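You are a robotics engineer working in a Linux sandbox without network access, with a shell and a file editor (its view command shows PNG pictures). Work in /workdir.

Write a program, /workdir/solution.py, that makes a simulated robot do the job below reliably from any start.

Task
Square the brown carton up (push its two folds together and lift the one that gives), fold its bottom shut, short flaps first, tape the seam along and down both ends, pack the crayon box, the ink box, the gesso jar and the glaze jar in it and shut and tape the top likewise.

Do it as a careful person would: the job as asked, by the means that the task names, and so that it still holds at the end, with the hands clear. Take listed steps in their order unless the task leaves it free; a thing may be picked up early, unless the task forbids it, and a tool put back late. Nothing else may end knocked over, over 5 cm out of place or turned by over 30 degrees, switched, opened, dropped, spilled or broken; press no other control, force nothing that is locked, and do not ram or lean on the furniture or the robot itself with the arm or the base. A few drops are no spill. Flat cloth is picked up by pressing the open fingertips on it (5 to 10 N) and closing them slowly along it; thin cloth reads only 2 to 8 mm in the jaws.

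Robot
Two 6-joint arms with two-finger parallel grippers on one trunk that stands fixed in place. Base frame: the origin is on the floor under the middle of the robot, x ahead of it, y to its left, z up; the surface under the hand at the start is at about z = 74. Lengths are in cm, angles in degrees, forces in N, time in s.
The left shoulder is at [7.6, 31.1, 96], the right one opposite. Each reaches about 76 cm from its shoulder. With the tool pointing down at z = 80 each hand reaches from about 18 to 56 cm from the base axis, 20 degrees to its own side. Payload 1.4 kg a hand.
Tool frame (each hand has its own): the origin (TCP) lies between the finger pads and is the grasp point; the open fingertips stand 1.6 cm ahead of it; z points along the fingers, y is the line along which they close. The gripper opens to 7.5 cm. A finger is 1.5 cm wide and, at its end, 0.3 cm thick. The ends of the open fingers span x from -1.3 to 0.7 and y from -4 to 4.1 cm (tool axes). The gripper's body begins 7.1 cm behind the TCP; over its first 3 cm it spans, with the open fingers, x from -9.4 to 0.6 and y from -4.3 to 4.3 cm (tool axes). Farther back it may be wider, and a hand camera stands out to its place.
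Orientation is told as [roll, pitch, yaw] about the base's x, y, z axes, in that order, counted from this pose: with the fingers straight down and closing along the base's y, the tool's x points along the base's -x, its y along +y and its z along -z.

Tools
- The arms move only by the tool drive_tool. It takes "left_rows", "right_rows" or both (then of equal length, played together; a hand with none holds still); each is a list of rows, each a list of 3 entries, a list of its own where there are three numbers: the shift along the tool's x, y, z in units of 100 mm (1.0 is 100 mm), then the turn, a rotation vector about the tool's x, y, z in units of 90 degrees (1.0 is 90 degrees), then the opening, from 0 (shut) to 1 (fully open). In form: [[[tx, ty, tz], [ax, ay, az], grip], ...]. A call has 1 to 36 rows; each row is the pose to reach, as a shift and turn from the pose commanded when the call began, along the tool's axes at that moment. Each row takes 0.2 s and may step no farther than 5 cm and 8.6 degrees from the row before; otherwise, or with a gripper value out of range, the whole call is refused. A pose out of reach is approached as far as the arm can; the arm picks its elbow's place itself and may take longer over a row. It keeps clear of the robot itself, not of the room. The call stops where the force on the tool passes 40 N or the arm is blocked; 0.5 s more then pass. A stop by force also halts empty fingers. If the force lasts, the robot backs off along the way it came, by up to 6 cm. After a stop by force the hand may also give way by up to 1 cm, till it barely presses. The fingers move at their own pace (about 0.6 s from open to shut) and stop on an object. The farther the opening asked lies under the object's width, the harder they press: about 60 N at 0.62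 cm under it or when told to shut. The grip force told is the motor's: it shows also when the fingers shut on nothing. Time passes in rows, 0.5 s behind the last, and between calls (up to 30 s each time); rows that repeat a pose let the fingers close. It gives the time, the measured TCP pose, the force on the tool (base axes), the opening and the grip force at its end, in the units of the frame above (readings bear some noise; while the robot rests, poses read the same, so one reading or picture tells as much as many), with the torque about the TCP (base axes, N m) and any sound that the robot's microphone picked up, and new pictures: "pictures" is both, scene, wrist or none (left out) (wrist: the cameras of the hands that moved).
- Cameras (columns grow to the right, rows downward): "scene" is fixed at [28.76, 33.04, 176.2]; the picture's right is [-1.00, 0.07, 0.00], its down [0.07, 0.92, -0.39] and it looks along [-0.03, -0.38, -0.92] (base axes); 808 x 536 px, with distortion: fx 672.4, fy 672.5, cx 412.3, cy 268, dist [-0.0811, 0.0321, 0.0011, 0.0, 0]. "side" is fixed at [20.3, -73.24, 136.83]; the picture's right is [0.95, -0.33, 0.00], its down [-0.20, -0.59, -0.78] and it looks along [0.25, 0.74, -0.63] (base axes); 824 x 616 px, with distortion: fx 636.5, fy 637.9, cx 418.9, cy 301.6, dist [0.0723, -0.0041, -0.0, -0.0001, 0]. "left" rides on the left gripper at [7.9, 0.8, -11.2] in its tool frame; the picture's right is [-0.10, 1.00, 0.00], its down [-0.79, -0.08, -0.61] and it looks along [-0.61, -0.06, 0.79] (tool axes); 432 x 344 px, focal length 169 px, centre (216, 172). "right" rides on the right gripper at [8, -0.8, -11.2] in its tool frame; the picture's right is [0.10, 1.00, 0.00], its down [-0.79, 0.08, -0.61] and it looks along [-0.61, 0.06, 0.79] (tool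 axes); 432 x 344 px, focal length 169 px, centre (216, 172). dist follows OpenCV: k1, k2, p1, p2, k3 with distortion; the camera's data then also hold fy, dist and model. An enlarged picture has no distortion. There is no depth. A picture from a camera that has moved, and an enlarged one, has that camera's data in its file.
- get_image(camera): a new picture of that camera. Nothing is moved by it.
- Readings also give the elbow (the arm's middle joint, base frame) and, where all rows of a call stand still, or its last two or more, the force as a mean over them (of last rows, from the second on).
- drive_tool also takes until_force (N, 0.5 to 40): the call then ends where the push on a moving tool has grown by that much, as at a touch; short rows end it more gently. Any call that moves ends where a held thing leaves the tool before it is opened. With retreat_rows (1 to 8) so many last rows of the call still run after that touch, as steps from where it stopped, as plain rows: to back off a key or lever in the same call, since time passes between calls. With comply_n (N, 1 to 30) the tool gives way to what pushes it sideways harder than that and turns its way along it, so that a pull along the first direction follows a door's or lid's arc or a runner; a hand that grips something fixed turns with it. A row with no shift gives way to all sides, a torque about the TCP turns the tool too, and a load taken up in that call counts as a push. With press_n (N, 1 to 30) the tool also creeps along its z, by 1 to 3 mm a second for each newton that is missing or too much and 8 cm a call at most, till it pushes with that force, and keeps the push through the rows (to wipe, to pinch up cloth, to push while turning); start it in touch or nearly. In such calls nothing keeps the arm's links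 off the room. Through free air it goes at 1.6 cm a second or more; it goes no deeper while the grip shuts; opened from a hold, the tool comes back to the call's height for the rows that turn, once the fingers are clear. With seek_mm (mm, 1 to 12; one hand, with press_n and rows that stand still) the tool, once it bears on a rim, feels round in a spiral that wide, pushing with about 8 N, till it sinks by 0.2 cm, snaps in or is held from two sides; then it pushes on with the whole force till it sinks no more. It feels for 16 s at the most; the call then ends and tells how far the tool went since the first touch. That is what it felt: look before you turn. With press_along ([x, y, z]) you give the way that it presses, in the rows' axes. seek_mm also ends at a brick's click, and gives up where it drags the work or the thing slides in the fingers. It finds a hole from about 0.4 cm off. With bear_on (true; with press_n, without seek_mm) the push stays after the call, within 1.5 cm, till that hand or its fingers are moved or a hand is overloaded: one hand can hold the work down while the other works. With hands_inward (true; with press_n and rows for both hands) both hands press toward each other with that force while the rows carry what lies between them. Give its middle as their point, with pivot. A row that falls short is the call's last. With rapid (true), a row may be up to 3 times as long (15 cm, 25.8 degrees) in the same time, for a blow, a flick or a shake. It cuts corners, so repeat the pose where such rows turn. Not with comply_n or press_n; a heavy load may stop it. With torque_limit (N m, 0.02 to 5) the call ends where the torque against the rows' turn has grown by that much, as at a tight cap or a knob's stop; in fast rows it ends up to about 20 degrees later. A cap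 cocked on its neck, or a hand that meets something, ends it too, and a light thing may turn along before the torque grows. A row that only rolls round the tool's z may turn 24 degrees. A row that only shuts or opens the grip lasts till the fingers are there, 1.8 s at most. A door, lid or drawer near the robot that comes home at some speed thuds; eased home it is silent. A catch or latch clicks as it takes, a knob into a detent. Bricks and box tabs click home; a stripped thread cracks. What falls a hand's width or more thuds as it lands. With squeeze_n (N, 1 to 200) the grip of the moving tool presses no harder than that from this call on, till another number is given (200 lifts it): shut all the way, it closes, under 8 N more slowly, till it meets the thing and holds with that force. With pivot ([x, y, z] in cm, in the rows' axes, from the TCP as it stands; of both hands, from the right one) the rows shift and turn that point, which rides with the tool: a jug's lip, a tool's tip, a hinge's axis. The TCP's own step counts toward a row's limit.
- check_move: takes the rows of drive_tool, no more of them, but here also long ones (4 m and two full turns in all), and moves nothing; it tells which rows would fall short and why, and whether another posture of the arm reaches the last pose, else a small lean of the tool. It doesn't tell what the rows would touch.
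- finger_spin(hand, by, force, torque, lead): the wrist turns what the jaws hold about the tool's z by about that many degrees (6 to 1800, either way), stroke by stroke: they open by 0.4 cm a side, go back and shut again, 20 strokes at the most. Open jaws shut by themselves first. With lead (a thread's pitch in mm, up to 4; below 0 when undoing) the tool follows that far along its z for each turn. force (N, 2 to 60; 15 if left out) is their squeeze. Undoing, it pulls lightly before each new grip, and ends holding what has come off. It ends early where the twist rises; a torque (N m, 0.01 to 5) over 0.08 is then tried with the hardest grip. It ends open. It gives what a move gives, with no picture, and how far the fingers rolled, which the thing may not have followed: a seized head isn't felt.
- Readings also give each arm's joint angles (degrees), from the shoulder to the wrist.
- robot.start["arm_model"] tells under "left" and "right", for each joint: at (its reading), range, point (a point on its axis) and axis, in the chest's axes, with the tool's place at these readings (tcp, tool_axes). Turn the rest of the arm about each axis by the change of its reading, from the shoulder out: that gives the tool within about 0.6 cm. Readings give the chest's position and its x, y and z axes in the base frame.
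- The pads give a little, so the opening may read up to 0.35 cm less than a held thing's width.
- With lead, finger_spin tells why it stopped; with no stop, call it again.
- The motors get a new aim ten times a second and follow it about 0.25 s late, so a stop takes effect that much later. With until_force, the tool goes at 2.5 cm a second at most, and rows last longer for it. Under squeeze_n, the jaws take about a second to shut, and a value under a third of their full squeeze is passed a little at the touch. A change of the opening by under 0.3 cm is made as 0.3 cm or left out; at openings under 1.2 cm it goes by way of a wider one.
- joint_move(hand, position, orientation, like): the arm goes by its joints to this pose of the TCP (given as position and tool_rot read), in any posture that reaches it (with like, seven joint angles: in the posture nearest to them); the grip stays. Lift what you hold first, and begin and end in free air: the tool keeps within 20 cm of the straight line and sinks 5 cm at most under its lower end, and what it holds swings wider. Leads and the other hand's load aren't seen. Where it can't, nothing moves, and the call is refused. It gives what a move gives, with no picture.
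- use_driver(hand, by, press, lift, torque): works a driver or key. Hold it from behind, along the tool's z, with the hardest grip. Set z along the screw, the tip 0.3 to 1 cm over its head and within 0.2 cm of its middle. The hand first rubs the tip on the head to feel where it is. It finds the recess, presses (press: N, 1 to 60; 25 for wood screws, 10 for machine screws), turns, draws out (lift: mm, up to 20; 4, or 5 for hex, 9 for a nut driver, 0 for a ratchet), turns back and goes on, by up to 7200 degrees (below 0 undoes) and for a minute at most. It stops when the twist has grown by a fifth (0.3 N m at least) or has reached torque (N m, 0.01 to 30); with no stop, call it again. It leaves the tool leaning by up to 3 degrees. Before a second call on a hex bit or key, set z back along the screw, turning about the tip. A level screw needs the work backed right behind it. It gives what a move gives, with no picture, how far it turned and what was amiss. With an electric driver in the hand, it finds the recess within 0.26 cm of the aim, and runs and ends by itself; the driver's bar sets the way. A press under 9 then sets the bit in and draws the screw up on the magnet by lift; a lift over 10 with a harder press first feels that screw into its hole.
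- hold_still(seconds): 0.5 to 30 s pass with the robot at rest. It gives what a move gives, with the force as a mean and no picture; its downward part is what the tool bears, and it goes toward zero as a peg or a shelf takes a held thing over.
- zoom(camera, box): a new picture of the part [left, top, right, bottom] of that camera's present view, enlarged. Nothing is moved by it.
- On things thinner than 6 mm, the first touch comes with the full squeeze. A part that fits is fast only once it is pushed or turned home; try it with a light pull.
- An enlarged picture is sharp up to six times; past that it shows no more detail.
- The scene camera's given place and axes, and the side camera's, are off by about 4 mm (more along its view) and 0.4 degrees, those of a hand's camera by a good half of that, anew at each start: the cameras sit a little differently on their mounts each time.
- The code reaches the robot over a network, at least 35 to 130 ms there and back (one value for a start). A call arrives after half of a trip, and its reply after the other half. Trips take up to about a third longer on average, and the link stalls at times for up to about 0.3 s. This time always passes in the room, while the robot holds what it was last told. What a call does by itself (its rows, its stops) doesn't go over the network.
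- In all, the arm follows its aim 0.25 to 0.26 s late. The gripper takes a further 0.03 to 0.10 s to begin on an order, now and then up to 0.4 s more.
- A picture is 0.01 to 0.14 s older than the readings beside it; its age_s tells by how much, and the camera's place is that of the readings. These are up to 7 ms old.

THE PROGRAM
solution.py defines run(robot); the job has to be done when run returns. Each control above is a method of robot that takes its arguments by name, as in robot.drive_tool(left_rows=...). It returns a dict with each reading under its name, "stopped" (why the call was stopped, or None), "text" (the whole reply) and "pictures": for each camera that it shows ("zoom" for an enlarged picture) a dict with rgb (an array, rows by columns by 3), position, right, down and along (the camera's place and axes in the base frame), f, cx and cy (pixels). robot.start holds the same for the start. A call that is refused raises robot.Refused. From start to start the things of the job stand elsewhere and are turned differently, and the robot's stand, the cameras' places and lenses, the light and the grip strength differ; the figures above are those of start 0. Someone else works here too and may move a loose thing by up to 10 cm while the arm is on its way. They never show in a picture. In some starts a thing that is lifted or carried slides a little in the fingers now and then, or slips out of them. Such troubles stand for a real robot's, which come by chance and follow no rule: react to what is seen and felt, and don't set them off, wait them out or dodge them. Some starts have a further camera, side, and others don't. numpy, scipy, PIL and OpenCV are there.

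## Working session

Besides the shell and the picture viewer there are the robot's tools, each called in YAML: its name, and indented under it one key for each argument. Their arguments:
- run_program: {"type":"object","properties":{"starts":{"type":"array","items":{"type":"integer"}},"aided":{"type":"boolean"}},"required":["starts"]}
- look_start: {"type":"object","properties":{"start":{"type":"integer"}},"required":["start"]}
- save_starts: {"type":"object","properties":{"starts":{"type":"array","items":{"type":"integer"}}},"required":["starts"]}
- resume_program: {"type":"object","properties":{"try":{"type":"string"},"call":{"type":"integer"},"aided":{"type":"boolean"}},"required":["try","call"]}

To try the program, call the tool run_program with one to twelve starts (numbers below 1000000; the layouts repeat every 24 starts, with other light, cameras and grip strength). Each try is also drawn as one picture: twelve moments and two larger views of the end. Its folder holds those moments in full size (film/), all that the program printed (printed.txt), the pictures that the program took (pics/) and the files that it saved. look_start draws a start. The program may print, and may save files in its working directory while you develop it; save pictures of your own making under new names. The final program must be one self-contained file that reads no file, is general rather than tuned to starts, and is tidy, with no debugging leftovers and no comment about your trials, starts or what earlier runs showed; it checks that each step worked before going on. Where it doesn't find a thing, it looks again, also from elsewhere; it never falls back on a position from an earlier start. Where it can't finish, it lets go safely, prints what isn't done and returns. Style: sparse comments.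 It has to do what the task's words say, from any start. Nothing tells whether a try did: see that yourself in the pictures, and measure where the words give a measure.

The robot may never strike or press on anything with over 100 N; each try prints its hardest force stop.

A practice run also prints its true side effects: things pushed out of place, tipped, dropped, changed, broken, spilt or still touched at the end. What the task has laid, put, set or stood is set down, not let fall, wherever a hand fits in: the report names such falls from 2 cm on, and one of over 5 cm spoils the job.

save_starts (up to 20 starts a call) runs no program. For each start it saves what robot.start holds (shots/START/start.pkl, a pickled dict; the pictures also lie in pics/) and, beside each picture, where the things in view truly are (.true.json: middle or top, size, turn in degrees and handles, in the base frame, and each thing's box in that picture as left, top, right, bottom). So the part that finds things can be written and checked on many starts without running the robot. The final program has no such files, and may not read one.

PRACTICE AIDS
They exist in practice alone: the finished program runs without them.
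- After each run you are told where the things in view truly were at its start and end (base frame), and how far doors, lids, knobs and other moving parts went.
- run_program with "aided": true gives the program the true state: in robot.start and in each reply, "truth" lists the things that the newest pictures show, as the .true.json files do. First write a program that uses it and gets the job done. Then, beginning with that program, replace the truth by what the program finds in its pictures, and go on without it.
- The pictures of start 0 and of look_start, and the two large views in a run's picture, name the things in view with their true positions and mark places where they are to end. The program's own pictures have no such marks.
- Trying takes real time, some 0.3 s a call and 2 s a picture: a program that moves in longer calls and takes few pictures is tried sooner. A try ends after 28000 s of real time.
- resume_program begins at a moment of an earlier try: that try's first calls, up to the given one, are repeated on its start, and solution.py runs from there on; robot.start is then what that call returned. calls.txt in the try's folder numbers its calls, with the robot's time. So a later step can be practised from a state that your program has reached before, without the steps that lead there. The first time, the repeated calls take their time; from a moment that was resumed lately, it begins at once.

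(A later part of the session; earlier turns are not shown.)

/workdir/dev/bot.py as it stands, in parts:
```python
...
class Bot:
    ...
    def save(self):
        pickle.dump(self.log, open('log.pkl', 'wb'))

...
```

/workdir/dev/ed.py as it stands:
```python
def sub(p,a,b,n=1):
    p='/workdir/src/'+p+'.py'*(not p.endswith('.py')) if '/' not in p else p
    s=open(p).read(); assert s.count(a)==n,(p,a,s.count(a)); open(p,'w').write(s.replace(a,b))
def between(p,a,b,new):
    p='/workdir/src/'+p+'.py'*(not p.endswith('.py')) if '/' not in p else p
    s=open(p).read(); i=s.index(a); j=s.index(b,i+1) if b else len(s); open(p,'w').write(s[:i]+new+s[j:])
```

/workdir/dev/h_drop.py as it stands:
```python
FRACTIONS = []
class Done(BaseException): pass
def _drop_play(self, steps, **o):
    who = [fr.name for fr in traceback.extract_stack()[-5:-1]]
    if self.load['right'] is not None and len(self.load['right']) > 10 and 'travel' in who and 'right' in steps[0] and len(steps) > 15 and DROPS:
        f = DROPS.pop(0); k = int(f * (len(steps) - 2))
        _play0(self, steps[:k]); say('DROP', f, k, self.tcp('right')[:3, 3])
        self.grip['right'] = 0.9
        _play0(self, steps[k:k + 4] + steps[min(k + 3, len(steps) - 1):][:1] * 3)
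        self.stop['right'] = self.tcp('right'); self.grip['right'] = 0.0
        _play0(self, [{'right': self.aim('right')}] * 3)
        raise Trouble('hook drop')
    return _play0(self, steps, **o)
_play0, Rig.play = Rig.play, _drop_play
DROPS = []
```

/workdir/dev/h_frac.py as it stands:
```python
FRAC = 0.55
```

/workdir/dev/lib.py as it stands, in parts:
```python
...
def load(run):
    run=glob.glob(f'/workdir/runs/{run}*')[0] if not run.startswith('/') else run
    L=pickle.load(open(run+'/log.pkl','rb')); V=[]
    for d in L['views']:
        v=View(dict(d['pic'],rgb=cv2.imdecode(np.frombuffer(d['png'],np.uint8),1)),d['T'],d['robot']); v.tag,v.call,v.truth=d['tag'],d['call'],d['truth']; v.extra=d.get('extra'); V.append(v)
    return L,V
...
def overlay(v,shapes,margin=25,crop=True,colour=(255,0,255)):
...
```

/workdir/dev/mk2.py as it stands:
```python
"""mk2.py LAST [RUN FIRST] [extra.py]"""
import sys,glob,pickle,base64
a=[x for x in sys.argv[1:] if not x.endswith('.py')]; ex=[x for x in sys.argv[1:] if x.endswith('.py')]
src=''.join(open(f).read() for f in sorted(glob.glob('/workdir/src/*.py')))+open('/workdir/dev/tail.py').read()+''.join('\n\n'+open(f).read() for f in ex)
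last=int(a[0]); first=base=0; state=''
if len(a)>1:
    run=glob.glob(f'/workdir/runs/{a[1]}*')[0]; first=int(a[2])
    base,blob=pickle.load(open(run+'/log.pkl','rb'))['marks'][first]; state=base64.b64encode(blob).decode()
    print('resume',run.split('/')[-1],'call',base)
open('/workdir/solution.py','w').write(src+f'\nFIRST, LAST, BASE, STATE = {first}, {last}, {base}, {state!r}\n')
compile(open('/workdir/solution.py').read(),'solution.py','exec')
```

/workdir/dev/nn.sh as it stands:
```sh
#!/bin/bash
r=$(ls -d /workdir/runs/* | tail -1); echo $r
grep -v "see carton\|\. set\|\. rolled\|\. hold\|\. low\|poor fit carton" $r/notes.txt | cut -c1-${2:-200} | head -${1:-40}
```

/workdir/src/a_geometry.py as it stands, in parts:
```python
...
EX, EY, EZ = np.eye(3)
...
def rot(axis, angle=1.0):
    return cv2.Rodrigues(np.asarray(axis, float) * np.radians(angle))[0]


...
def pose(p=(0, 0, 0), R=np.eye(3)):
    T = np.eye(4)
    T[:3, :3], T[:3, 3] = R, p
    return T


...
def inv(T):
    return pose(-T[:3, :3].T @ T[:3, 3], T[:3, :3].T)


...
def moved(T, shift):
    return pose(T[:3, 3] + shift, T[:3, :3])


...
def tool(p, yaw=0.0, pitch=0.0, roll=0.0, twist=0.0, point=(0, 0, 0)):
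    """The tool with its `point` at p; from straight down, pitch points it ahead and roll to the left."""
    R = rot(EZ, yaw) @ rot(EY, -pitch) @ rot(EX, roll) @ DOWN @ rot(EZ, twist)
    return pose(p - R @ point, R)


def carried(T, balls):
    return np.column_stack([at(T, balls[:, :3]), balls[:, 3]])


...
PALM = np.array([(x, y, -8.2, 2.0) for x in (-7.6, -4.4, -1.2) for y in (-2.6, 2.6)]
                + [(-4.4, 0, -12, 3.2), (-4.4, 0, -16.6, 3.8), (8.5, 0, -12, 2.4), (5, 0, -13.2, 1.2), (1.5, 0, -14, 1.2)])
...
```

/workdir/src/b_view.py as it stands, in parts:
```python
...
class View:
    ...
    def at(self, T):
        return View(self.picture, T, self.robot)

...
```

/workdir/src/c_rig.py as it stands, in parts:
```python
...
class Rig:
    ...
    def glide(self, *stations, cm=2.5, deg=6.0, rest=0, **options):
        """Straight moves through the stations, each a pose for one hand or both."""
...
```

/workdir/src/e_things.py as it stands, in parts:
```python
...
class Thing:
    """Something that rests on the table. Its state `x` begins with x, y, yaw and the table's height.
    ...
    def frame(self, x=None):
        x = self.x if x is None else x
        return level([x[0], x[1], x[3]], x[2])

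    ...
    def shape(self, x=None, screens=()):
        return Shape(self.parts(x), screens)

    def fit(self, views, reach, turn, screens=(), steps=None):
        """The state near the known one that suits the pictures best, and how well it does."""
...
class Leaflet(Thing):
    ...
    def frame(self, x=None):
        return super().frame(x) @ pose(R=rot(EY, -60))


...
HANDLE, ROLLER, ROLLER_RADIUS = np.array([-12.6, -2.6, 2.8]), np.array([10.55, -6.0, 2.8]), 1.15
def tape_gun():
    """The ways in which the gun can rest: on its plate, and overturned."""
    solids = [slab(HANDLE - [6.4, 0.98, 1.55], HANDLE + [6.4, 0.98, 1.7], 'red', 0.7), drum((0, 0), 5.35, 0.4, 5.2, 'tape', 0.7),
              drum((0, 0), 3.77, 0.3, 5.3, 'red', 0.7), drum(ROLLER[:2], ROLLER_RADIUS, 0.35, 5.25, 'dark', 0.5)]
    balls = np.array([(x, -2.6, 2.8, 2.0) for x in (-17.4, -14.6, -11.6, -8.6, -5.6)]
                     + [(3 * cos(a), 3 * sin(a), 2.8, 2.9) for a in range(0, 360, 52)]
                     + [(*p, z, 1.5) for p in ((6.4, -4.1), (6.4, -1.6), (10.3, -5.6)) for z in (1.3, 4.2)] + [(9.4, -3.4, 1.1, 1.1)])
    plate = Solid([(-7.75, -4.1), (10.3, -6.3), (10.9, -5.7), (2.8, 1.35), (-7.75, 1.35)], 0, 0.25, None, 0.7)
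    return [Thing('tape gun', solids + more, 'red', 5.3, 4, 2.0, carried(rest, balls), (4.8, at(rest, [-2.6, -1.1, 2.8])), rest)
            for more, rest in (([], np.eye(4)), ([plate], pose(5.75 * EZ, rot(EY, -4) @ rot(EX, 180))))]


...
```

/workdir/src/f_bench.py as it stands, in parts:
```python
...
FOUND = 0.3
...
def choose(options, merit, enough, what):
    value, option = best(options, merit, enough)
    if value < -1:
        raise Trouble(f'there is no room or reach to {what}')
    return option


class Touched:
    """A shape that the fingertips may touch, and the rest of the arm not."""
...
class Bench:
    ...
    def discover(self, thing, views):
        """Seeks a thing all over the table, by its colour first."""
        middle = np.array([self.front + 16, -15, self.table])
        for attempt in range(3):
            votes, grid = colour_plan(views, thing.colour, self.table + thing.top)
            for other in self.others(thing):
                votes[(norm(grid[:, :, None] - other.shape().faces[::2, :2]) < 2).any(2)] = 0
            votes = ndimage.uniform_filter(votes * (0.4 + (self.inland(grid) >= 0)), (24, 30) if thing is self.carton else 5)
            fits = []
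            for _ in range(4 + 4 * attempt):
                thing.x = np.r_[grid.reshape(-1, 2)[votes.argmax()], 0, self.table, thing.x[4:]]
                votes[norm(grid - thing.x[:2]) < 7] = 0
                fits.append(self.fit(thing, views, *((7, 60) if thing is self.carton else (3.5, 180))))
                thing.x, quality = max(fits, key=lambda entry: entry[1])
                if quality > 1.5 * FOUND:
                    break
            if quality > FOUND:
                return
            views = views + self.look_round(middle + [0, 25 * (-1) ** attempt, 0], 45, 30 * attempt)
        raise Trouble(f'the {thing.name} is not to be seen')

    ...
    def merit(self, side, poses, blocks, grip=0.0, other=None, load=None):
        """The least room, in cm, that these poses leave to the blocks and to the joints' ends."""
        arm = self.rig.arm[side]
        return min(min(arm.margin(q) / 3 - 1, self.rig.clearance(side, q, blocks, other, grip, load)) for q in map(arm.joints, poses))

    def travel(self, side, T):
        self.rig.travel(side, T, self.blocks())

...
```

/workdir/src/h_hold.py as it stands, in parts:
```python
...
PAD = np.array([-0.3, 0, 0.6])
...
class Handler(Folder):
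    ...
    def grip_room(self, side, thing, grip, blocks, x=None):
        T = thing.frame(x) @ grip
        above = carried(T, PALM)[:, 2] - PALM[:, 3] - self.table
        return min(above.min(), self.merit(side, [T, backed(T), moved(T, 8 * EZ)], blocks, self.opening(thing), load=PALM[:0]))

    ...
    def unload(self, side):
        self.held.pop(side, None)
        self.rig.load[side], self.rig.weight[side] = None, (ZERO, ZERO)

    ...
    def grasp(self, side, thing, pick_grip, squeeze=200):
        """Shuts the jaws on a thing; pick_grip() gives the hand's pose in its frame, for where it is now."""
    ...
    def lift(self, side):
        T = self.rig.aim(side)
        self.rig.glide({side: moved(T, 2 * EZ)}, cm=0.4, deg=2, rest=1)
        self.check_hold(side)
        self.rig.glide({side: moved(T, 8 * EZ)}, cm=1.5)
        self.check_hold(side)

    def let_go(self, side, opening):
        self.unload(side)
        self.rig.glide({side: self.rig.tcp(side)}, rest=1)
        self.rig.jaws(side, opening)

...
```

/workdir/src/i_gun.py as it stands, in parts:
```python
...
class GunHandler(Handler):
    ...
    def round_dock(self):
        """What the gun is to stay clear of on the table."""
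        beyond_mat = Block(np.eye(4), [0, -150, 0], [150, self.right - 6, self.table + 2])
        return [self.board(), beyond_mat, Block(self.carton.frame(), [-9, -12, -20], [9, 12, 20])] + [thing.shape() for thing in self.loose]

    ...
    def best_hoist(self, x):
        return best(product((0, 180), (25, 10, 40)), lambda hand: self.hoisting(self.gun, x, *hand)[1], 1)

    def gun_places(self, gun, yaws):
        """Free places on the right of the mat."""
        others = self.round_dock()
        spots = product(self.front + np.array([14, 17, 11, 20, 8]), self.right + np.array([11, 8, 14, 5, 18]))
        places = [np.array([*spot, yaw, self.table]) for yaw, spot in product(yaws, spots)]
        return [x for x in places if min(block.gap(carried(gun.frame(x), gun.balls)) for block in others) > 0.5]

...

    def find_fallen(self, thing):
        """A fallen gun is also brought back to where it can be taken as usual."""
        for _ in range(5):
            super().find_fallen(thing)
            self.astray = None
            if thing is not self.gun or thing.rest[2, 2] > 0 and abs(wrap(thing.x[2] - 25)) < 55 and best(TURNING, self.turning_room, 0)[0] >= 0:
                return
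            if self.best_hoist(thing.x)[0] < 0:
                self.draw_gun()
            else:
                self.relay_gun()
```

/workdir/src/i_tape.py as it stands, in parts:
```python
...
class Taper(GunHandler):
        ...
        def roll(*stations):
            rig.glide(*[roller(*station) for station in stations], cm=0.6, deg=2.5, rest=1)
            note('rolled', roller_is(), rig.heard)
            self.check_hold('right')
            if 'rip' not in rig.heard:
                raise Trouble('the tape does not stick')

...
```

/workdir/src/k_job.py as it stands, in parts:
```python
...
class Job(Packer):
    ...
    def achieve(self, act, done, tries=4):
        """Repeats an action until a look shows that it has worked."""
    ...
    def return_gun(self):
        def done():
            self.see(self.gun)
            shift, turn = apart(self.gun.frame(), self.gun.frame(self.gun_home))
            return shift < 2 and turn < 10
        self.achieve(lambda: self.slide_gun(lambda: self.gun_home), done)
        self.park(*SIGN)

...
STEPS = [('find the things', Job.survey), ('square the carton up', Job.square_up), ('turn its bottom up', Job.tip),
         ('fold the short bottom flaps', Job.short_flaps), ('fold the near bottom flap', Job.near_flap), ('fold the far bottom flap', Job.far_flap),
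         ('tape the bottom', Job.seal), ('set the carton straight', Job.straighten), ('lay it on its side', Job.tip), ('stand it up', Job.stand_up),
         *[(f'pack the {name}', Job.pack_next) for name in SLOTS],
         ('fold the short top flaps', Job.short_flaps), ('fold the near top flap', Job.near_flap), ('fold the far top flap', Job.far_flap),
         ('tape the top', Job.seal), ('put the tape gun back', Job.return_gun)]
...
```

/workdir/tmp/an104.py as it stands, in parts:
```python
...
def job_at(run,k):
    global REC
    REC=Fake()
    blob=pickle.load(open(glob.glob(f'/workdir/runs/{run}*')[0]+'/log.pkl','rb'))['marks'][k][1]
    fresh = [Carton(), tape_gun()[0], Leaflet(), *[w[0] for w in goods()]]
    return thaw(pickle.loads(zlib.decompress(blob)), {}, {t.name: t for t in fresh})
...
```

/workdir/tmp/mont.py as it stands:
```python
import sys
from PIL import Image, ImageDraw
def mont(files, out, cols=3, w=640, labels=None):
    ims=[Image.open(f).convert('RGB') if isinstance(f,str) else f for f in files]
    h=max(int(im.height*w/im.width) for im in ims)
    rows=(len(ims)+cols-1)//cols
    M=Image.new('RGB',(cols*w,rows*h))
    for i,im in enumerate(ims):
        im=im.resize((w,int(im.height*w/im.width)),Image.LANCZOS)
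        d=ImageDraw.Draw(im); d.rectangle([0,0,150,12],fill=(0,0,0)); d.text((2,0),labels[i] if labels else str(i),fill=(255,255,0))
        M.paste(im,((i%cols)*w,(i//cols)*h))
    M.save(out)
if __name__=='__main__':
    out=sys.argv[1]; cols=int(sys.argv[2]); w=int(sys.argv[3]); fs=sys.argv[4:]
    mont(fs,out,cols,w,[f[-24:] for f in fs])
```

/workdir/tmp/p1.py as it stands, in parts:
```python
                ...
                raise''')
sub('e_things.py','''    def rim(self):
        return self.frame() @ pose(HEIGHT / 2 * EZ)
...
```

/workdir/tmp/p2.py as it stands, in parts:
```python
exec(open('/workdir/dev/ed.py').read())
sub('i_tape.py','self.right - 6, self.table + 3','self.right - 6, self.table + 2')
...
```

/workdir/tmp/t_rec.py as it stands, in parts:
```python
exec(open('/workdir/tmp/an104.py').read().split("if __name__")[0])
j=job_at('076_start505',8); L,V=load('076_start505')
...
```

```bash
cd /workdir; cat > tmp/e.py <<'EOF'
exec(open('/workdir/dev/ed.py').read())
sub('e_things', '''"""The ways in which the gun can rest: on its plate, and overturned."""''', '''"""The ways in which the gun can rest: on its plate, overturned, and on the rim of its roll."""''')
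sub('e_things', """    return [Thing('tape gun', solids + more, 'red', 5.3, 4, 2.0, carried(rest, balls), (4.8, at(rest, [-2.6, -1.1, 2.8])), rest)
            for more, rest in (([], np.eye(4)), ([plate], pose(5.75 * EZ, rot(EY, -4) @ rot(EX, 180))))]
""", """    ways = [([], 2.0, np.eye(4)), ([plate], 2.0, pose(5.75 * EZ, rot(EY, -4) @ rot(EX, 180))),
            ([plate], 5.2, pose([0, -2.8, 5.35], rot(EY, -21) @ rot(EX, -90)))]
    return [Thing('tape gun', solids + more, 'red', 5.3, 4, width, carried(rest, balls), (4.8, at(rest, [-2.6, -1.1, 2.8])), rest)
            for more, width, rest in ways]
""")
EOF
python3 tmp/e.py; cat tmp/an104.py | head -30; cat > tmp/edge1.py <<'EOF'
exec(open('/workdir/dev/lib.py').read())
ims=[]
for run,guess,table,groups in (('080_start506',(57,-45,36),73.7,[(176,177),(179,180),(182,183)]),('083_start509',(55,-42,29),74.05,[(173,174,175),(177,178,179),(181,182,183)])):
    L,V=load(run)
    for g in groups:
        vs=[v for v in V if v.call in g]; out=[]
        for way in tape_gun():
            way.x=np.array([*guess,table],float); t0=time.time(); way.x,q=way.fit(vs,18,180); out.append((way.x[:3].round(1).tolist(),round(q,2)))
        print(run,g,out,round(time.time()-t0,1))
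        ims.append(overlay(vs[-1],[way.shape()]).resize((480,360)))
W=Image.new('RGB',(480*3,720))
for i,im in enumerate(ims): W.paste(im,(480*(i%3),360*(i//3)))
W.save('/workdir/tmp/ov.png')
EOF
python3 tmp/edge1.py; grep -n "^FOUND" src/*
```

```text
exec(open('/workdir/dev/lib.py').read())
exec(open('/workdir/dev/tail.py').read().split('def true_state')[0].replace('import pickle','import pickle'))
START=pickle.load(open('/workdir/shots/0/start.pkl','rb'))
class Fake:
    class Refused(Exception): pass
    start=START
def job_at(run,k):
    global REC
    REC=Fake()
    blob=pickle.load(open(glob.glob(f'/workdir/runs/{run}*')[0]+'/log.pkl','rb'))['marks'][k][1]
    fresh = [Carton(), tape_gun()[0], Leaflet(), *[w[0] for w in goods()]]
    return thaw(pickle.loads(zlib.decompress(blob)), {}, {t.name: t for t in fresh})
if __name__=='__main__':
    j=job_at('064_start104',7)
    c=j.carton
    print(c.x,c.lower,j.leaflet.x,j.gun.x,j.front,[t.x for t in j.loose])
    goals=j.spots(False)
    print(np.array(goals[:24:2]))
    blocks=j.neighbours(c)
    for side in SIGN:
      sign=SIGN[side]; arm=j.rig.arm[side]
      for pitch,lean,swing in product((30,45,15),(40,33,48),(0,0.4)):
        out=[]
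        for o,lift in ((4,4),(3,0),(0,0)):
            K=c.frame(); p=np.array([0,sign*(LENGTH/2+BOARD+o),-1.25])
            T=tool(at(K,p)+lift*EZ,c.x[2]*(1-swing),pitch,-sign*lean,sign*12,LEAD[side])
            q=arm.joints(T); balls=arm.balls(q,0)
            out.append('m%.0f(%d) b%.1f'%(arm.margin(q),np.minimum(q-arm.LOW,arm.HIGH-q).argmin(),min(b.gap(balls) for b in blocks))+'[%d]'%np.argmin([b.gap(balls) for b in blocks])+' t%.1f'%min(b.gap(balls[:-5])-1 for b in TRUNK))
        print(side,pitch,lean,swing,*out,sep=' | ')
080_start506 (176, 177) [([55.8, -58.9, 88.6], np.float64(0.13)), ([58.0, -59.3, 98.0], np.float64(0.16)), ([57.8, -58.9, 88.6], np.float64(0.43))] 7.8
080_start506 (179, 180) [([56.0, -58.4, 87.0], np.float64(0.12)), ([58.2, -59.0, 94.4], np.float64(0.14)), ([57.8, -59.0, 88.6], np.float64(0.41))] 7.8
080_start506 (182, 183) [([55.0, -59.0, 91.8], np.float64(0.18)), ([55.1, -59.0, 149.4], np.float64(0.18)), ([57.8, -59.0, 88.4], np.float64(0.44))] 7.2
083_start509 (173, 174, 175) [([56.4, -48.9, 16.2], np.float64(0.04)), ([43.5, -56.9, -5.8], np.float64(0.15)), ([58.1, -48.9, 127.4], np.float64(0.43))] 12.7
083_start509 (177, 178, 179) [([38.4, -35.7, 2.4], np.float64(-0.01)), ([45.0, -57.1, 169.2], np.float64(0.2)), ([58.4, -49.0, 127.8], np.float64(0.34))] 10.3
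083_start509 (181, 182, 183) [([56.6, -50.0, 21.6], np.float64(0.08)), ([57.0, -49.9, 137.0], np.float64(0.1)), ([58.2, -49.0, 127.4], np.float64(0.45))] 11.5
src/f_bench.py:6:FOUND = 0.3
```

View /workdir/tmp/ov.png

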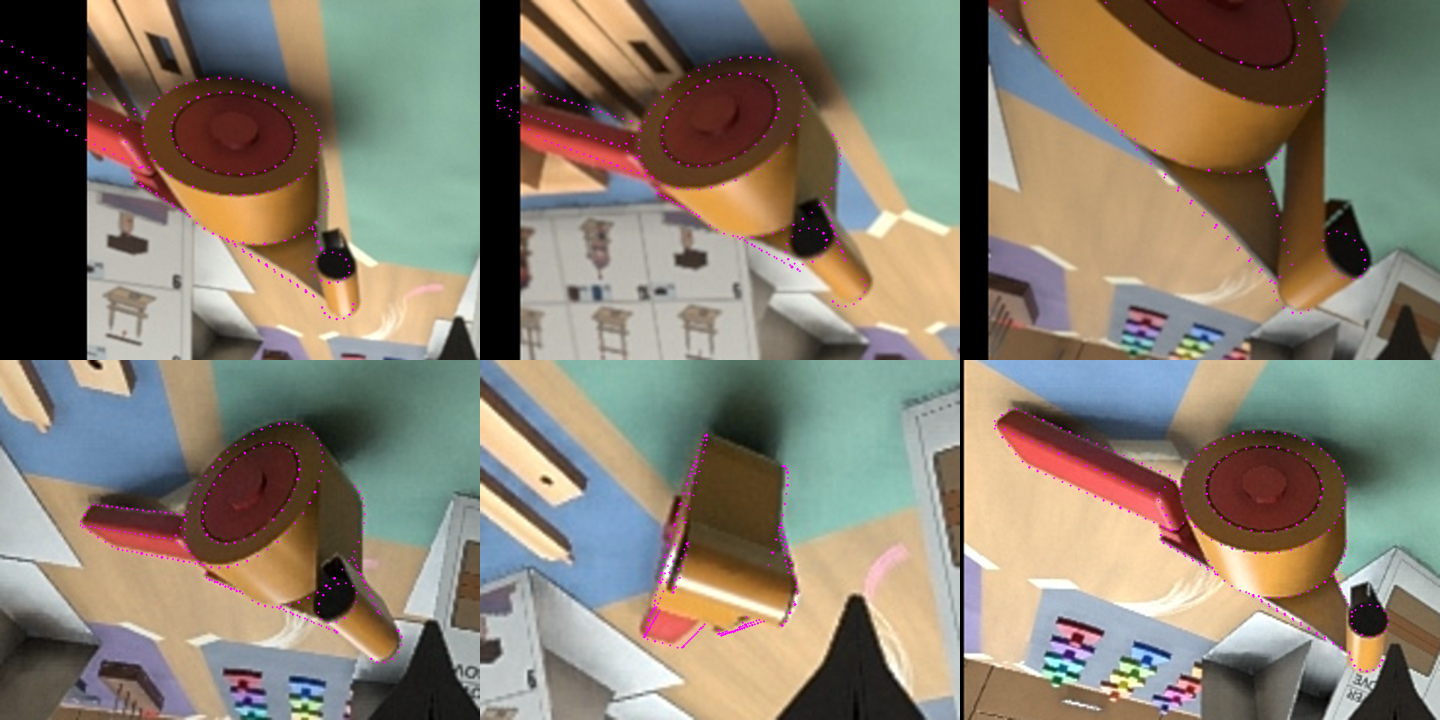

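```bash
cd /workdir; cat > tmp/e.py <<'EOF'
exec(open('/workdir/dev/ed.py').read())
sub('i_gun', '''    def find_fallen(self, thing):
''', '''    def lean_gun_over(self):
        """Takes a gun that stands on its rim by the sides of its roller or roll, and lowers it onto its plate."""
        rig, gun, upright, others = self.rig, self.gun, tape_gun()[0], self.round_dock()
        grips = [tool(p, heading, pitch, point=PAD) for p in (at(gun.rest, ROLLER), [0, 0, 9.6]) for pitch in (0, 20, -20, 40) for heading in (0, 180)]
        grips = [grip for grip in grips if self.grip_room('right', gun, grip, others + [Touched(gun.shape())]) > 0]

        def leaning(rise, x, grip):
            T = upright.frame(x) @ inv(gun.rest) @ pose(-2.8 * EY, rot(EX, -rise)) @ pose(2.8 * EY) @ grip
            return [moved(T, 8 * EZ), T, moved(T, -5 * T[:3, 2])]

        options = product((20, 35, 48), self.gun_places(upright, (36, 10, 60, -25, 90, 180, 150, -150, -90)), grips)
        rise, goal, grip = choose(options, lambda option: self.merit('right', leaning(*option), others, 1, load=PALM[:0]), 1, 'lay the tape gun down')
        note('lean', rise, goal, grip[:3, 3], grip[:3, 2])
        above, low, away = leaning(rise, goal, grip)
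        self.grasp('right', gun, lambda: grip)
        self.lift('right')
        self.travel('right', above)
        rig.glide({'right': low}, cm=1, rest=1)
        gun.x, self.astray = goal, gun
        self.let_go('right', 1.0)
        rig.glide({'right': away}, {'right': moved(away, 6 * EZ)}, cm=0.7)

    def find_fallen(self, thing):
''')
sub('i_gun', '''            if self.best_hoist(thing.x)[0] < 0:
''', '''            if abs(thing.rest[2, 2]) < 0.5:
                self.lean_gun_over()
            elif self.best_hoist(thing.x)[0] < 0:
''')
sub('i_gun', "thing.rest[2, 2] > 0 and", "thing.rest[2, 2] > 0.5 and")
sub('h_hold', "if quality > 1.5 * FOUND:", "if quality > FOUND * (1.1 if thing is self.gun else 1.5):")
EOF
python3 tmp/e.py; grep -n "def choose" -B12 -A10 src/*.py | cut -d- -f3- | head -50; grep -n "class Touched" -A10 src/*.py | cut -d- -f3-
cat > tmp/edge2.py <<'EOF'
exec(open('/workdir/tmp/an104.py').read().split("if __name__")[0])
class Stop(Exception): pass
def note(*a): raise Stop(a)
for run in ('075_start509','075_start506','075_start504'):
    j=job_at(run,7); j.unload('right'); vars(j.gun).update(vars(tape_gun()[2]))
    print(run,j.front,j.right,j.carton.x[:3])
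    for x in ((58.2,-49,127.5),(57.8,-59,88.6),(55,-42,150),(60,-40,135),(52,-45,90),(50,-45,30),(50,-42,-30),(62,-44,180),(64,-50,135)):
        j.gun.x=np.array([*x,j.table],float); t0=time.time()
        try: j.lean_gun_over()
        except (Stop,Trouble) as e: print('  ',x,str(e).replace('array',''),round(time.time()-t0,1))
EOF
python3 tmp/edge2.py
```

```text
def best(options, merit, enough):
    """The first option that is good enough, else the best one, each with its merit before it."""
    found = (-np.inf, None)
    for option in options:
        found = max(found, (merit(option), option), key=lambda entry: entry[0])
        if found[0] >= enough:
            break
    return found


src/f_bench.py:19:def choose(options, merit, enough, what):
    value, option = best(options, merit, enough)
    if value < -1:
        raise Trouble(f'there is no room or reach to {what}')
    return option


class Touched:
    """A shape that the fingertips may touch, and the rest of the arm not."""

    def __init__(self, shape):

        def fold(side, corner):
            if side == 'left':
                return np.array([0, np.interp(corner, [10, 90], [0, 0.3]), np.interp(corner, [70, 105], [0.42, 0.55])])
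            wall = WIDTH - np.interp(corner, [20, 60], [0, 0.4])
            return np.array([0, -LENGTH - wall * cos(corner), BOARD + wall * sin(corner) + self.fold_trim])

        def finger(side, W, corner, out, up, stance):
            along, lean, pitch = stance
            lean += np.interp(corner, [70, 105], [0, 42 - lean]) * (side == 'left')
            p = fold(side, corner) + [along, SIGN[side] * out, up + error[side]]
            return W @ pose(p, rot(EX, -SIGN[side] * lean)) @ tool(ZERO, pitch=pitch, point=LEAD[side])

src/g_fold.py:39:        def choose_stance():
            blocks, places = self.neighbours(carton), ((first, 1, 0), (first, 1, 8), (75, 0, 0))
            room = lambda stance: min(self.merit(side, [finger(side, left_fold(), *place, stance) for place in places], blocks) for side in SIGN)
            return choose([(along, lean, pitch) for lean in (28, 22) for pitch in (23, 35) for along in (0, -2, 2, -4, 4)],
                          room, 0.3, 'take the folds')

        def squeezing(W, corner, most=16.0):
            diagonal = fold('left', corner) - fold('right', corner)
            moment = min(12 + corner, 70)
            force = min(most, moment * norm(diagonal) / (LENGTH * WIDTH * sin(corner))) * unit(diagonal)
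            if corner > 100:
src/f_bench.py:26:class Touched:
    """A shape that the fingertips may touch, and the rest of the arm not."""

    def __init__(self, shape):
        self.gap = lambda balls: shape.gap(balls[balls[:, 3] > 1.05])


class Bench:
    def __init__(self, robot):
        self.rig = Rig(robot)
        self.carton, self.gun, self.leaflet, self.loose = Carton(), tape_gun()[0], Leaflet(), [ways[0] for ways in goods()]
075_start509 28.0 -53.0 [ 39.9  -16.2   44.25]
   (58.2, -49, 127.5) ('lean', 35, ([ 42.  , -45.  , 180.  ,  74.05]), ([ 8.19, -0.  , 15.19]), ([-0.34,  0.  , -0.94])) 0.3
   (57.8, -59, 88.6) there is no room or reach to lay the tape gun down 0.1
   (55, -42, 150) ('lean', 35, ([ 42.  , -45.  , 180.  ,  74.05]), ([ 8.19, -0.  , 15.19]), ([-0.34,  0.  , -0.94])) 0.4
   (60, -40, 135) there is no room or reach to lay the tape gun down 0.1
   (52, -45, 90) ('lean', 35, ([ 42.  , -48.  , 180.  ,  74.05]), ([ 0.62, -0.  ,  9.87]), ([-0.64,  0.  , -0.77])) 0.4
   (50, -45, 30) ('lean', 20, ([ 42.  , -42.  , -25.  ,  74.05]), ([ 7.08, -0.  , 15.  ]), ([ 0.64,  0.  , -0.77])) 0.1
   (50, -42, -30) ('lean', 20, ([ 42.  , -42.  , -25.  ,  74.05]), ([ 7.08, -0.  , 15.  ]), ([ 0.64,  0.  , -0.77])) 0.1
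   (62, -44, 180) ('lean', 35, ([ 42.  , -45.  , 180.  ,  74.05]), ([ 8.19, -0.  , 15.19]), ([-0.34,  0.  , -0.94])) 0.4
   (64, -50, 135) ('lean', 35, ([ 42.  , -48.  , 180.  ,  74.05]), ([ 0.62, -0.  ,  9.87]), ([-0.64,  0.  , -0.77])) 0.3
075_start506 38.0 -52.0 [ 45.95 -16.05  44.7 ]
   (58.2, -49, 127.5) ('lean', 20, ([ 49. , -47. , 180. ,  73.7]), ([ 8.19, -0.  , 15.19]), ([-0.34,  0.  , -0.94])) 0.2
   (57.8, -59, 88.6) there is no room or reach to lay the tape gun down 0.1
   (55, -42, 150) ('lean', 20, ([ 49. , -47. , 180. ,  73.7]), ([ 8.19, -0.  , 15.19]), ([-0.34,  0.  , -0.94])) 0.2
   (60, -40, 135) there is no room or reach to lay the tape gun down 0.1
   (52, -45, 90) ('lean', 35, ([ 46. , -47. , 180. ,  73.7]), ([ 0.49, -0.  , 10.06]), ([-0.34,  0.  , -0.94])) 0.2
   (50, -45, 30) ('lean', 20, ([ 52. , -41. , -25. ,  73.7]), ([-0.62,  0.  ,  9.87]), ([ 0.64,  0.  , -0.77])) 0.2
   (50, -42, -30) ('lean', 20, ([ 52. , -41. , -25. ,  73.7]), ([-0.62,  0.  ,  9.87]), ([ 0.64,  0.  , -0.77])) 0.2
   (62, -44, 180) ('lean', 35, ([ 52. , -44. , 180. ,  73.7]), ([ 8.31, -0.  , 15.  ]), ([-0.64,  0.  , -0.77])) 0.3
   (64, -50, 135) there is no room or reach to lay the tape gun down 0.1
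075_start504 22.0 -53.0 [ 37.2  -21.55  35.  ]
   (58.2, -49, 127.5) there is no room or reach to lay the tape gun down 0.1
   (57.8, -59, 88.6) there is no room or reach to lay the tape gun down 0.1
   (55, -42, 150) there is no room or reach to lay the tape gun down 0.1
   (60, -40, 135) there is no room or reach to lay the tape gun down 0.1
   (52, -45, 90) ('lean', 48, ([  36. ,  -45. , -150. ,   73.8]), ([ 0.49, -0.  , 10.06]), ([-0.34,  0.  , -0.94])) 0.2
   (50, -45, 30) ('lean', 20, ([ 39. , -45. , -25. ,  73.8]), ([-0.62,  0.  ,  9.87]), ([ 0.64,  0.  , -0.77])) 0.1
   (50, -42, -30) ('lean', 20, ([ 42. , -42. , -25. ,  73.8]), ([ 7.08, -0.  , 15.  ]), ([ 0.64,  0.  , -0.77])) 0.1
   (62, -44, 180) ('lean', 48, ([ 39. , -48. , 180. ,  73.8]), ([ 8.31, -0.  , 15.  ]), ([-0.64,  0.  , -0.77])) 0.2
   (64, -50, 135) there is no room or reach to lay the tape gun down 0.1
```

```bash
cd /workdir; cat > tmp/e.py <<'EOF'
exec(open('/workdir/dev/ed.py').read())
between('i_gun', "        grips = [tool(p, heading, pitch, point=PAD) for p in (at", "        gun.x, self.astray = goal, gun", """        hands = product((0, 15, -15), (at(gun.rest, ROLLER), 9.6 * EZ), (0, 20, -20, 40, 55), (0, 180))
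        # Jaws that meet the gun a little askew turn it square to them.
        grips = [[tool(p, heading, pitch, roll, point=PAD) for roll in (askew, 0)] for askew, p, pitch, heading in hands]
        grips = [pair for pair in grips if self.grip_room('right', gun, pair[0], others + [Touched(gun.shape())]) > -0.3][:10]

        def leaning(rise, x, pair):
            T = upright.frame(x) @ inv(gun.rest) @ pose(-2.8 * EY, rot(EX, -rise)) @ pose(2.8 * EY) @ pair[1]
            return [moved(T, 8 * EZ), T, moved(T, -5 * T[:3, 2])]

        options = product((20, 35, 48), self.gun_places(upright, (36, 10, 60, -25, 90, 180, 150, -150, -90)), grips)
        plan = choose(options, lambda option: self.merit('right', leaning(*option), others, 1, load=PALM[:0]), 1, 'lay the tape gun down')
        note('lean', plan[0], plan[1], plan[2][0][:3, 3], plan[2][0][:3, 2])
        above, low, away = leaning(*plan)
        self.grasp('right', gun, lambda: plan[2][0])
        self.lift('right')
        self.travel('right', above)
        rig.glide({'right': low}, cm=1, rest=1)
""")
sub('i_gun', "gun.x, self.astray = goal, gun", "gun.x, self.astray = plan[1], gun")
EOF
python3 tmp/e.py; python3 tmp/edge2.py | sed 's/  */ /g'
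```

```text
075_start509 28.0 -53.0 [ 39.9 -16.2 44.25]
 (58.2, -49, 127.5) ('lean', 35, ([ 42. , -45. , 180. , 74.05]), ([ 8.19, -0. , 15.19]), ([-0.34, 0. , -0.94])) 0.9
 (57.8, -59, 88.6) ('lean', 35, ([ 42. , -45. , -150. , 74.05]), ([ 7.62, 0.16, 15.38]), ([-0.33, -0.26, -0.91])) 0.6
 (55, -42, 150) ('lean', 35, ([ 42. , -45. , 180. , 74.05]), ([ 8.19, -0. , 15.19]), ([-0.34, 0. , -0.94])) 1.1
 (60, -40, 135) ('lean', 35, ([ 39. , -48. , 180. , 74.05]), ([ 0.48, 0.16, 10.04]), ([-0.33, -0.26, -0.91])) 0.3
 (52, -45, 90) ('lean', 20, ([ 42. , -42. , -25. , 74.05]), ([ 7.1 , 0.16, 14.98]), ([ 0.62, -0.26, -0.74])) 0.4
 (50, -45, 30) ('lean', 20, ([ 42. , -42. , -25. , 74.05]), ([ 7.08, -0. , 15. ]), ([ 0.64, 0. , -0.77])) 0.4
 (50, -42, -30) ('lean', 20, ([ 42. , -42. , -25. , 74.05]), ([ 7.08, -0. , 15. ]), ([ 0.64, 0. , -0.77])) 0.4
 (62, -44, 180) ('lean', 35, ([ 42. , -45. , 180. , 74.05]), ([ 8.19, -0. , 15.19]), ([-0.34, 0. , -0.94])) 1.5
 (64, -50, 135) ('lean', 35, ([ 42. , -48. , 180. , 74.05]), ([ 0.62, -0. , 9.87]), ([-0.64, 0. , -0.77])) 1.0
075_start506 38.0 -52.0 [ 45.95 -16.05 44.7 ]
 (58.2, -49, 127.5) ('lean', 20, ([ 49. , -47. , 180. , 73.7]), ([ 8.19, -0. , 15.19]), ([-0.34, 0. , -0.94])) 0.5
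 (57.8, -59, 88.6) ('lean', 35, ([ 52. , -44. , 180. , 73.7]), ([ 8.3 , 0.16, 14.98]), ([-0.62, -0.26, -0.74])) 0.5
 (55, -42, 150) ('lean', 20, ([ 49. , -47. , 180. , 73.7]), ([ 8.19, -0. , 15.19]), ([-0.34, 0. , -0.94])) 0.6
 (60, -40, 135) ('lean', 35, ([ 46. , -47. , 180. , 73.7]), ([ 0.48, 0.16, 10.04]), ([-0.33, -0.26, -0.91])) 0.3
 (52, -45, 90) ('lean', 20, ([ 52. , -38. , -25. , 73.7]), ([ 7.1 , 0.16, 14.98]), ([ 0.62, -0.26, -0.74])) 0.4
 (50, -45, 30) ('lean', 20, ([ 52. , -41. , -25. , 73.7]), ([ 7.04, -0. , 14.83]), ([ 0.82, 0. , -0.57])) 0.4
 (50, -42, -30) ('lean', 20, ([ 52. , -41. , -25. , 73.7]), ([ 7.04, -0. , 14.83]), ([ 0.82, 0. , -0.57])) 0.4
 (62, -44, 180) ('lean', 20, ([ 49. , -47. , 180. , 73.7]), ([ 8.19, -0. , 15.19]), ([-0.34, 0. , -0.94])) 0.7
 (64, -50, 135) ('lean', 35, ([ 52. , -44. , 180. , 73.7]), ([ 8.31, -0. , 15. ]), ([-0.64, 0. , -0.77])) 0.5
075_start504 22.0 -53.0 [ 37.2 -21.55 35. ]
 (58.2, -49, 127.5) ('lean', 48, ([ 36. , -45. , -150. , 73.8]), ([ 0.48, 0.16, 10.04]), ([-0.33, -0.26, -0.91])) 0.3
 (57.8, -59, 88.6) ('lean', 48, ([ 39. , -48. , 180. , 73.8]), ([ 8.3 , 0.16, 14.98]), ([-0.62, -0.26, -0.74])) 0.5
 (55, -42, 150) ('lean', 48, ([ 36. , -45. , -150. , 73.8]), ([ 0.49, -0. , 10.06]), ([-0.34, 0. , -0.94])) 0.4
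 (60, -40, 135) there is no room or reach to lay the tape gun down 0.1
 (52, -45, 90) ('lean', 20, ([ 42. , -42. , -25. , 73.8]), ([ 7.1 , 0.16, 14.98]), ([ 0.62, -0.26, -0.74])) 0.2
 (50, -45, 30) ('lean', 20, ([ 39. , -45. , -25. , 73.8]), ([-0.62, 0. , 9.87]), ([ 0.64, 0. , -0.77])) 0.3
 (50, -42, -30) ('lean', 20, ([ 33. , -42. , -25. , 73.8]), ([ 7.05, -0.16, 14.82]), ([ 0.79, 0.26, -0.55])) 0.2
 (62, -44, 180) ('lean', 48, ([ 36. , -45. , 180. , 73.8]), ([ 8.18, -0.16, 15.17]), ([-0.33, 0.26, -0.91])) 0.8
 (64, -50, 135) ('lean', 48, ([ 39. , -48. , 180. , 73.8]), ([ 8.3 , 0.16, 14.98]), ([-0.62, -0.26, -0.74])) 0.2
```

```bash
cd /workdir; cat > dev/h_seal.py <<'EOF'
def _go(job):
    DROPS.append(FRAC)
    def skip(): del job.take_gun
    job.take_gun = skip
    job.achieve(job.tape, job.seam_taped, 2)
    job.return_gun()
STEPS[7] = ('drop and seal', _go)
EOF
python3 dev/mk2.py 7 075_start509 7 dev/h_drop.py dev/h_frac.py dev/h_seal.py
```

```text
resume 075_start509 call 166
```

resume_program:
  try: "075_start509"
  call: 166
  aided: true

```text
start 509: the program ran to its end; ended at 499 s after 32 calls; force stops 0; side effects: none; picture: runs/084_start509/film.png
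truly, at the start (base frame, cm): brown carton middle [44.8, -12.9, 74.2], turned -94.0 degrees; crayon box middle [39.3, 12.2, 75.2], turned -84.0 degrees; brown carton inside top [40.4, -12.6, 82.3], turned -94.0 degrees; ink box middle [53.3, 8.0, 75.8], turned -96.0 degrees; gesso jar middle [31.4, 13.4, 76.0], turned -171.0 degrees; glaze jar middle [49.9, 17.7, 76.0], turned 16.0 degrees; brown carton front bottom flap middle [35.7, -12.2, 74.2], turned to 0.0 degrees (shut 90.0, open 0.0); brown carton left bottom flap middle [36.4, -9.2, 74.8], turned to 0.0 degrees (shut 90.0, open 0.0); brown carton back bottom flap middle [34.5, -28.1, 75.1], turned to 0.0 degrees (shut 90.0, open 0.0); brown carton left wall middle [45.1, -9.9, 74.8], turned to 2.0 degrees (shut 90.0, open 0.0); brown carton right bottom flap middle [34.6, -31.2, 74.5], turned to -0.0 degrees (shut 90.0, open 0.0); brown carton back wall middle [43.6, -28.9, 75.1], turned to 178.0 degrees (shut 90.0, open 0.0); brown carton right wall middle [43.4, -31.9, 74.5], turned to 2.0 degrees (shut 90.0, open 0.0); brown carton left top flap middle [53.8, -10.6, 74.8], turned to 0.0 degrees (shut 90.0, open 0.0); brown carton front top flap middle [53.9, -13.6, 74.2], turned to 0.0 degrees (shut 90.0, open 0.0); brown carton back top flap middle [52.7, -29.6, 75.1], turned to 0.0 degrees (shut 90.0, open 0.0)
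truly, at the end (base frame, cm): brown carton middle [32.7, -20.8, 87.1], turned -50.0 degrees; crayon box middle [39.3, 12.2, 75.2], turned -84.0 degrees; brown carton inside top [39.0, -15.5, 91.6], turned -50.0 degrees; ink box middle [53.3, 8.0, 75.8], turned -96.0 degrees; gesso jar middle [31.4, 13.4, 76.0], turned -171.0 degrees; glaze jar middle [49.9, 17.7, 76.0], turned 16.0 degrees; brown carton front bottom flap middle [34.6, -19.2, 95.5], turned to 36.9 degrees (shut 90.0, open 0.0); brown carton left bottom flap middle [34.4, -10.1, 92.1], turned to 86.2 degrees (shut 90.0, open 0.0); brown carton back bottom flap middle [43.2, -12.0, 95.2], turned to 42.3 degrees (shut 90.0, open 0.0); brown carton right bottom flap middle [43.6, -20.9, 92.1], turned to 86.7 degrees (shut 90.0, open 0.0); brown carton right wall middle [46.3, -24.0, 87.1], turned to 89.7 degrees (shut 90.0, open 0.0); brown carton back wall middle [45.3, -10.2, 87.1], turned to 90.3 degrees (shut 90.0, open 0.0); brown carton front top flap middle [32.8, -20.8, 78.0], turned to 0.3 degrees (shut 90.0, open 0.0); brown carton right top flap middle [46.2, -24.0, 78.4], turned to 0.1 degrees (shut 90.0, open 0.0); red tape gun middle [42.6, -44.7, 76.9], turned 131.0 degrees; leaflet middle [69.3, -15.8, 87.3], turned -89.0 degrees
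truly, parts that move: brown carton front bottom flap turns from 90 (shut) to 0 (open) degrees: 0 at the start, 0 to 36.9 on the way, 36.9 at the end; brown carton left bottom flap turns from 90 (shut) to 0 (open) degrees: 0 at the start, 0 to 86.2 on the way, 86.2 at the end; brown carton back bottom flap turns from 90 (shut) to 0 (open) degrees: 0 at the start, 0 to 42.3 on the way, 42.3 at the end; brown carton left wall turns from 90 (shut) to 0 (open) degrees: 2 at the start, 2 to 89.7 on the way, 89.7 at the end; brown carton right bottom flap turns from 90 (shut) to 0 (open) degrees: -0 at the start, -0 to 86.7 on the way, 86.7 at the end; brown carton back wall turns from 90 (shut) to 0 (open) degrees: 178 at the start, 90.3 to 178 on the way, 90.3 at the end; brown carton right wall turns from 90 (shut) to 0 (open) degrees: 2 at the start, 2 to 89.7 on the way, 89.7 at the end; brown carton left top flap turns from 90 (shut) to 0 (open) degrees: 0 at the start, 0 to 0 on the way, -0 at the end
FAILED 7 Trouble('it did not work in several tries')
```

```bash
cd /workdir; dev/nn.sh 50 220
```

```text
/workdir/runs/084_start509
#166 t390 == 7 drop and seal
#168 t398 DROP 0.55 17 [ 55.88 -48.71  95.51]
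#170 t401 PRINT Trying again: hook drop.
#175 t406   poor fit tape gun [ 55.28 -39.79 160.    74.05] 0.22
#175 t406   poor fit tape gun [ 49.18 -55.39 180.4   74.05] 0.03
#175 t406    . fallen [(array([ 55.13, -39.69, 137.6 ,  74.05]), 0.6798665115678628), (array([ 55.28, -39.79, 160.  ,  74.05]), 0.21610897421776246), (array([ 49.18, -55.39, 180.4 ,  74.05]), 0.03498485531972713)]
#179 t436   see tape gun [ 55.18 -39.79 137.2   74.05] q 0.64 3 handle [ 66.19 -46.45] true [ 66.7 -46.8  76.9] 138.00 0
#187 t452   poor fit tape gun [ 39.4  -42.2  294.4   74.05] 0.26
#187 t452   poor fit tape gun [ 45.2  -58.35 180.    74.05] 0.15
#187 t452    . fallen [(array([ 39.4 , -42.3 , 130.8 ,  74.05]), 0.6106905151989487), (array([ 39.4 , -42.2 , 294.4 ,  74.05]), 0.26458381741009585), (array([ 45.2 , -58.35, 180.  ,  74.05]), 0.09295653745)]
#187 t452 PRINT Once more: there is no room or reach to lay the tape gun down.
#193 t492 PRINT Trying again: there is no room or reach to take the tape gun.
#198 t499 Traceback (most recent call last):
  File "solution.py", line 2169, in run
    STEPS[k][1](job)
    ~~~~~~~~~~~^^^^^
  File "solution.py", line 2205, in _go
    job.achieve(job.tape, job.seam_taped, 2)
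    ~~~~~~~~~~~^^^^^^^^^^^^^^^^^^^^^^^^^^^^^
  File "solution.py", line 1947, in achieve
    raise Trouble('it did not work in several tries')
<run_path>.Trouble: it did not work in several tries
```

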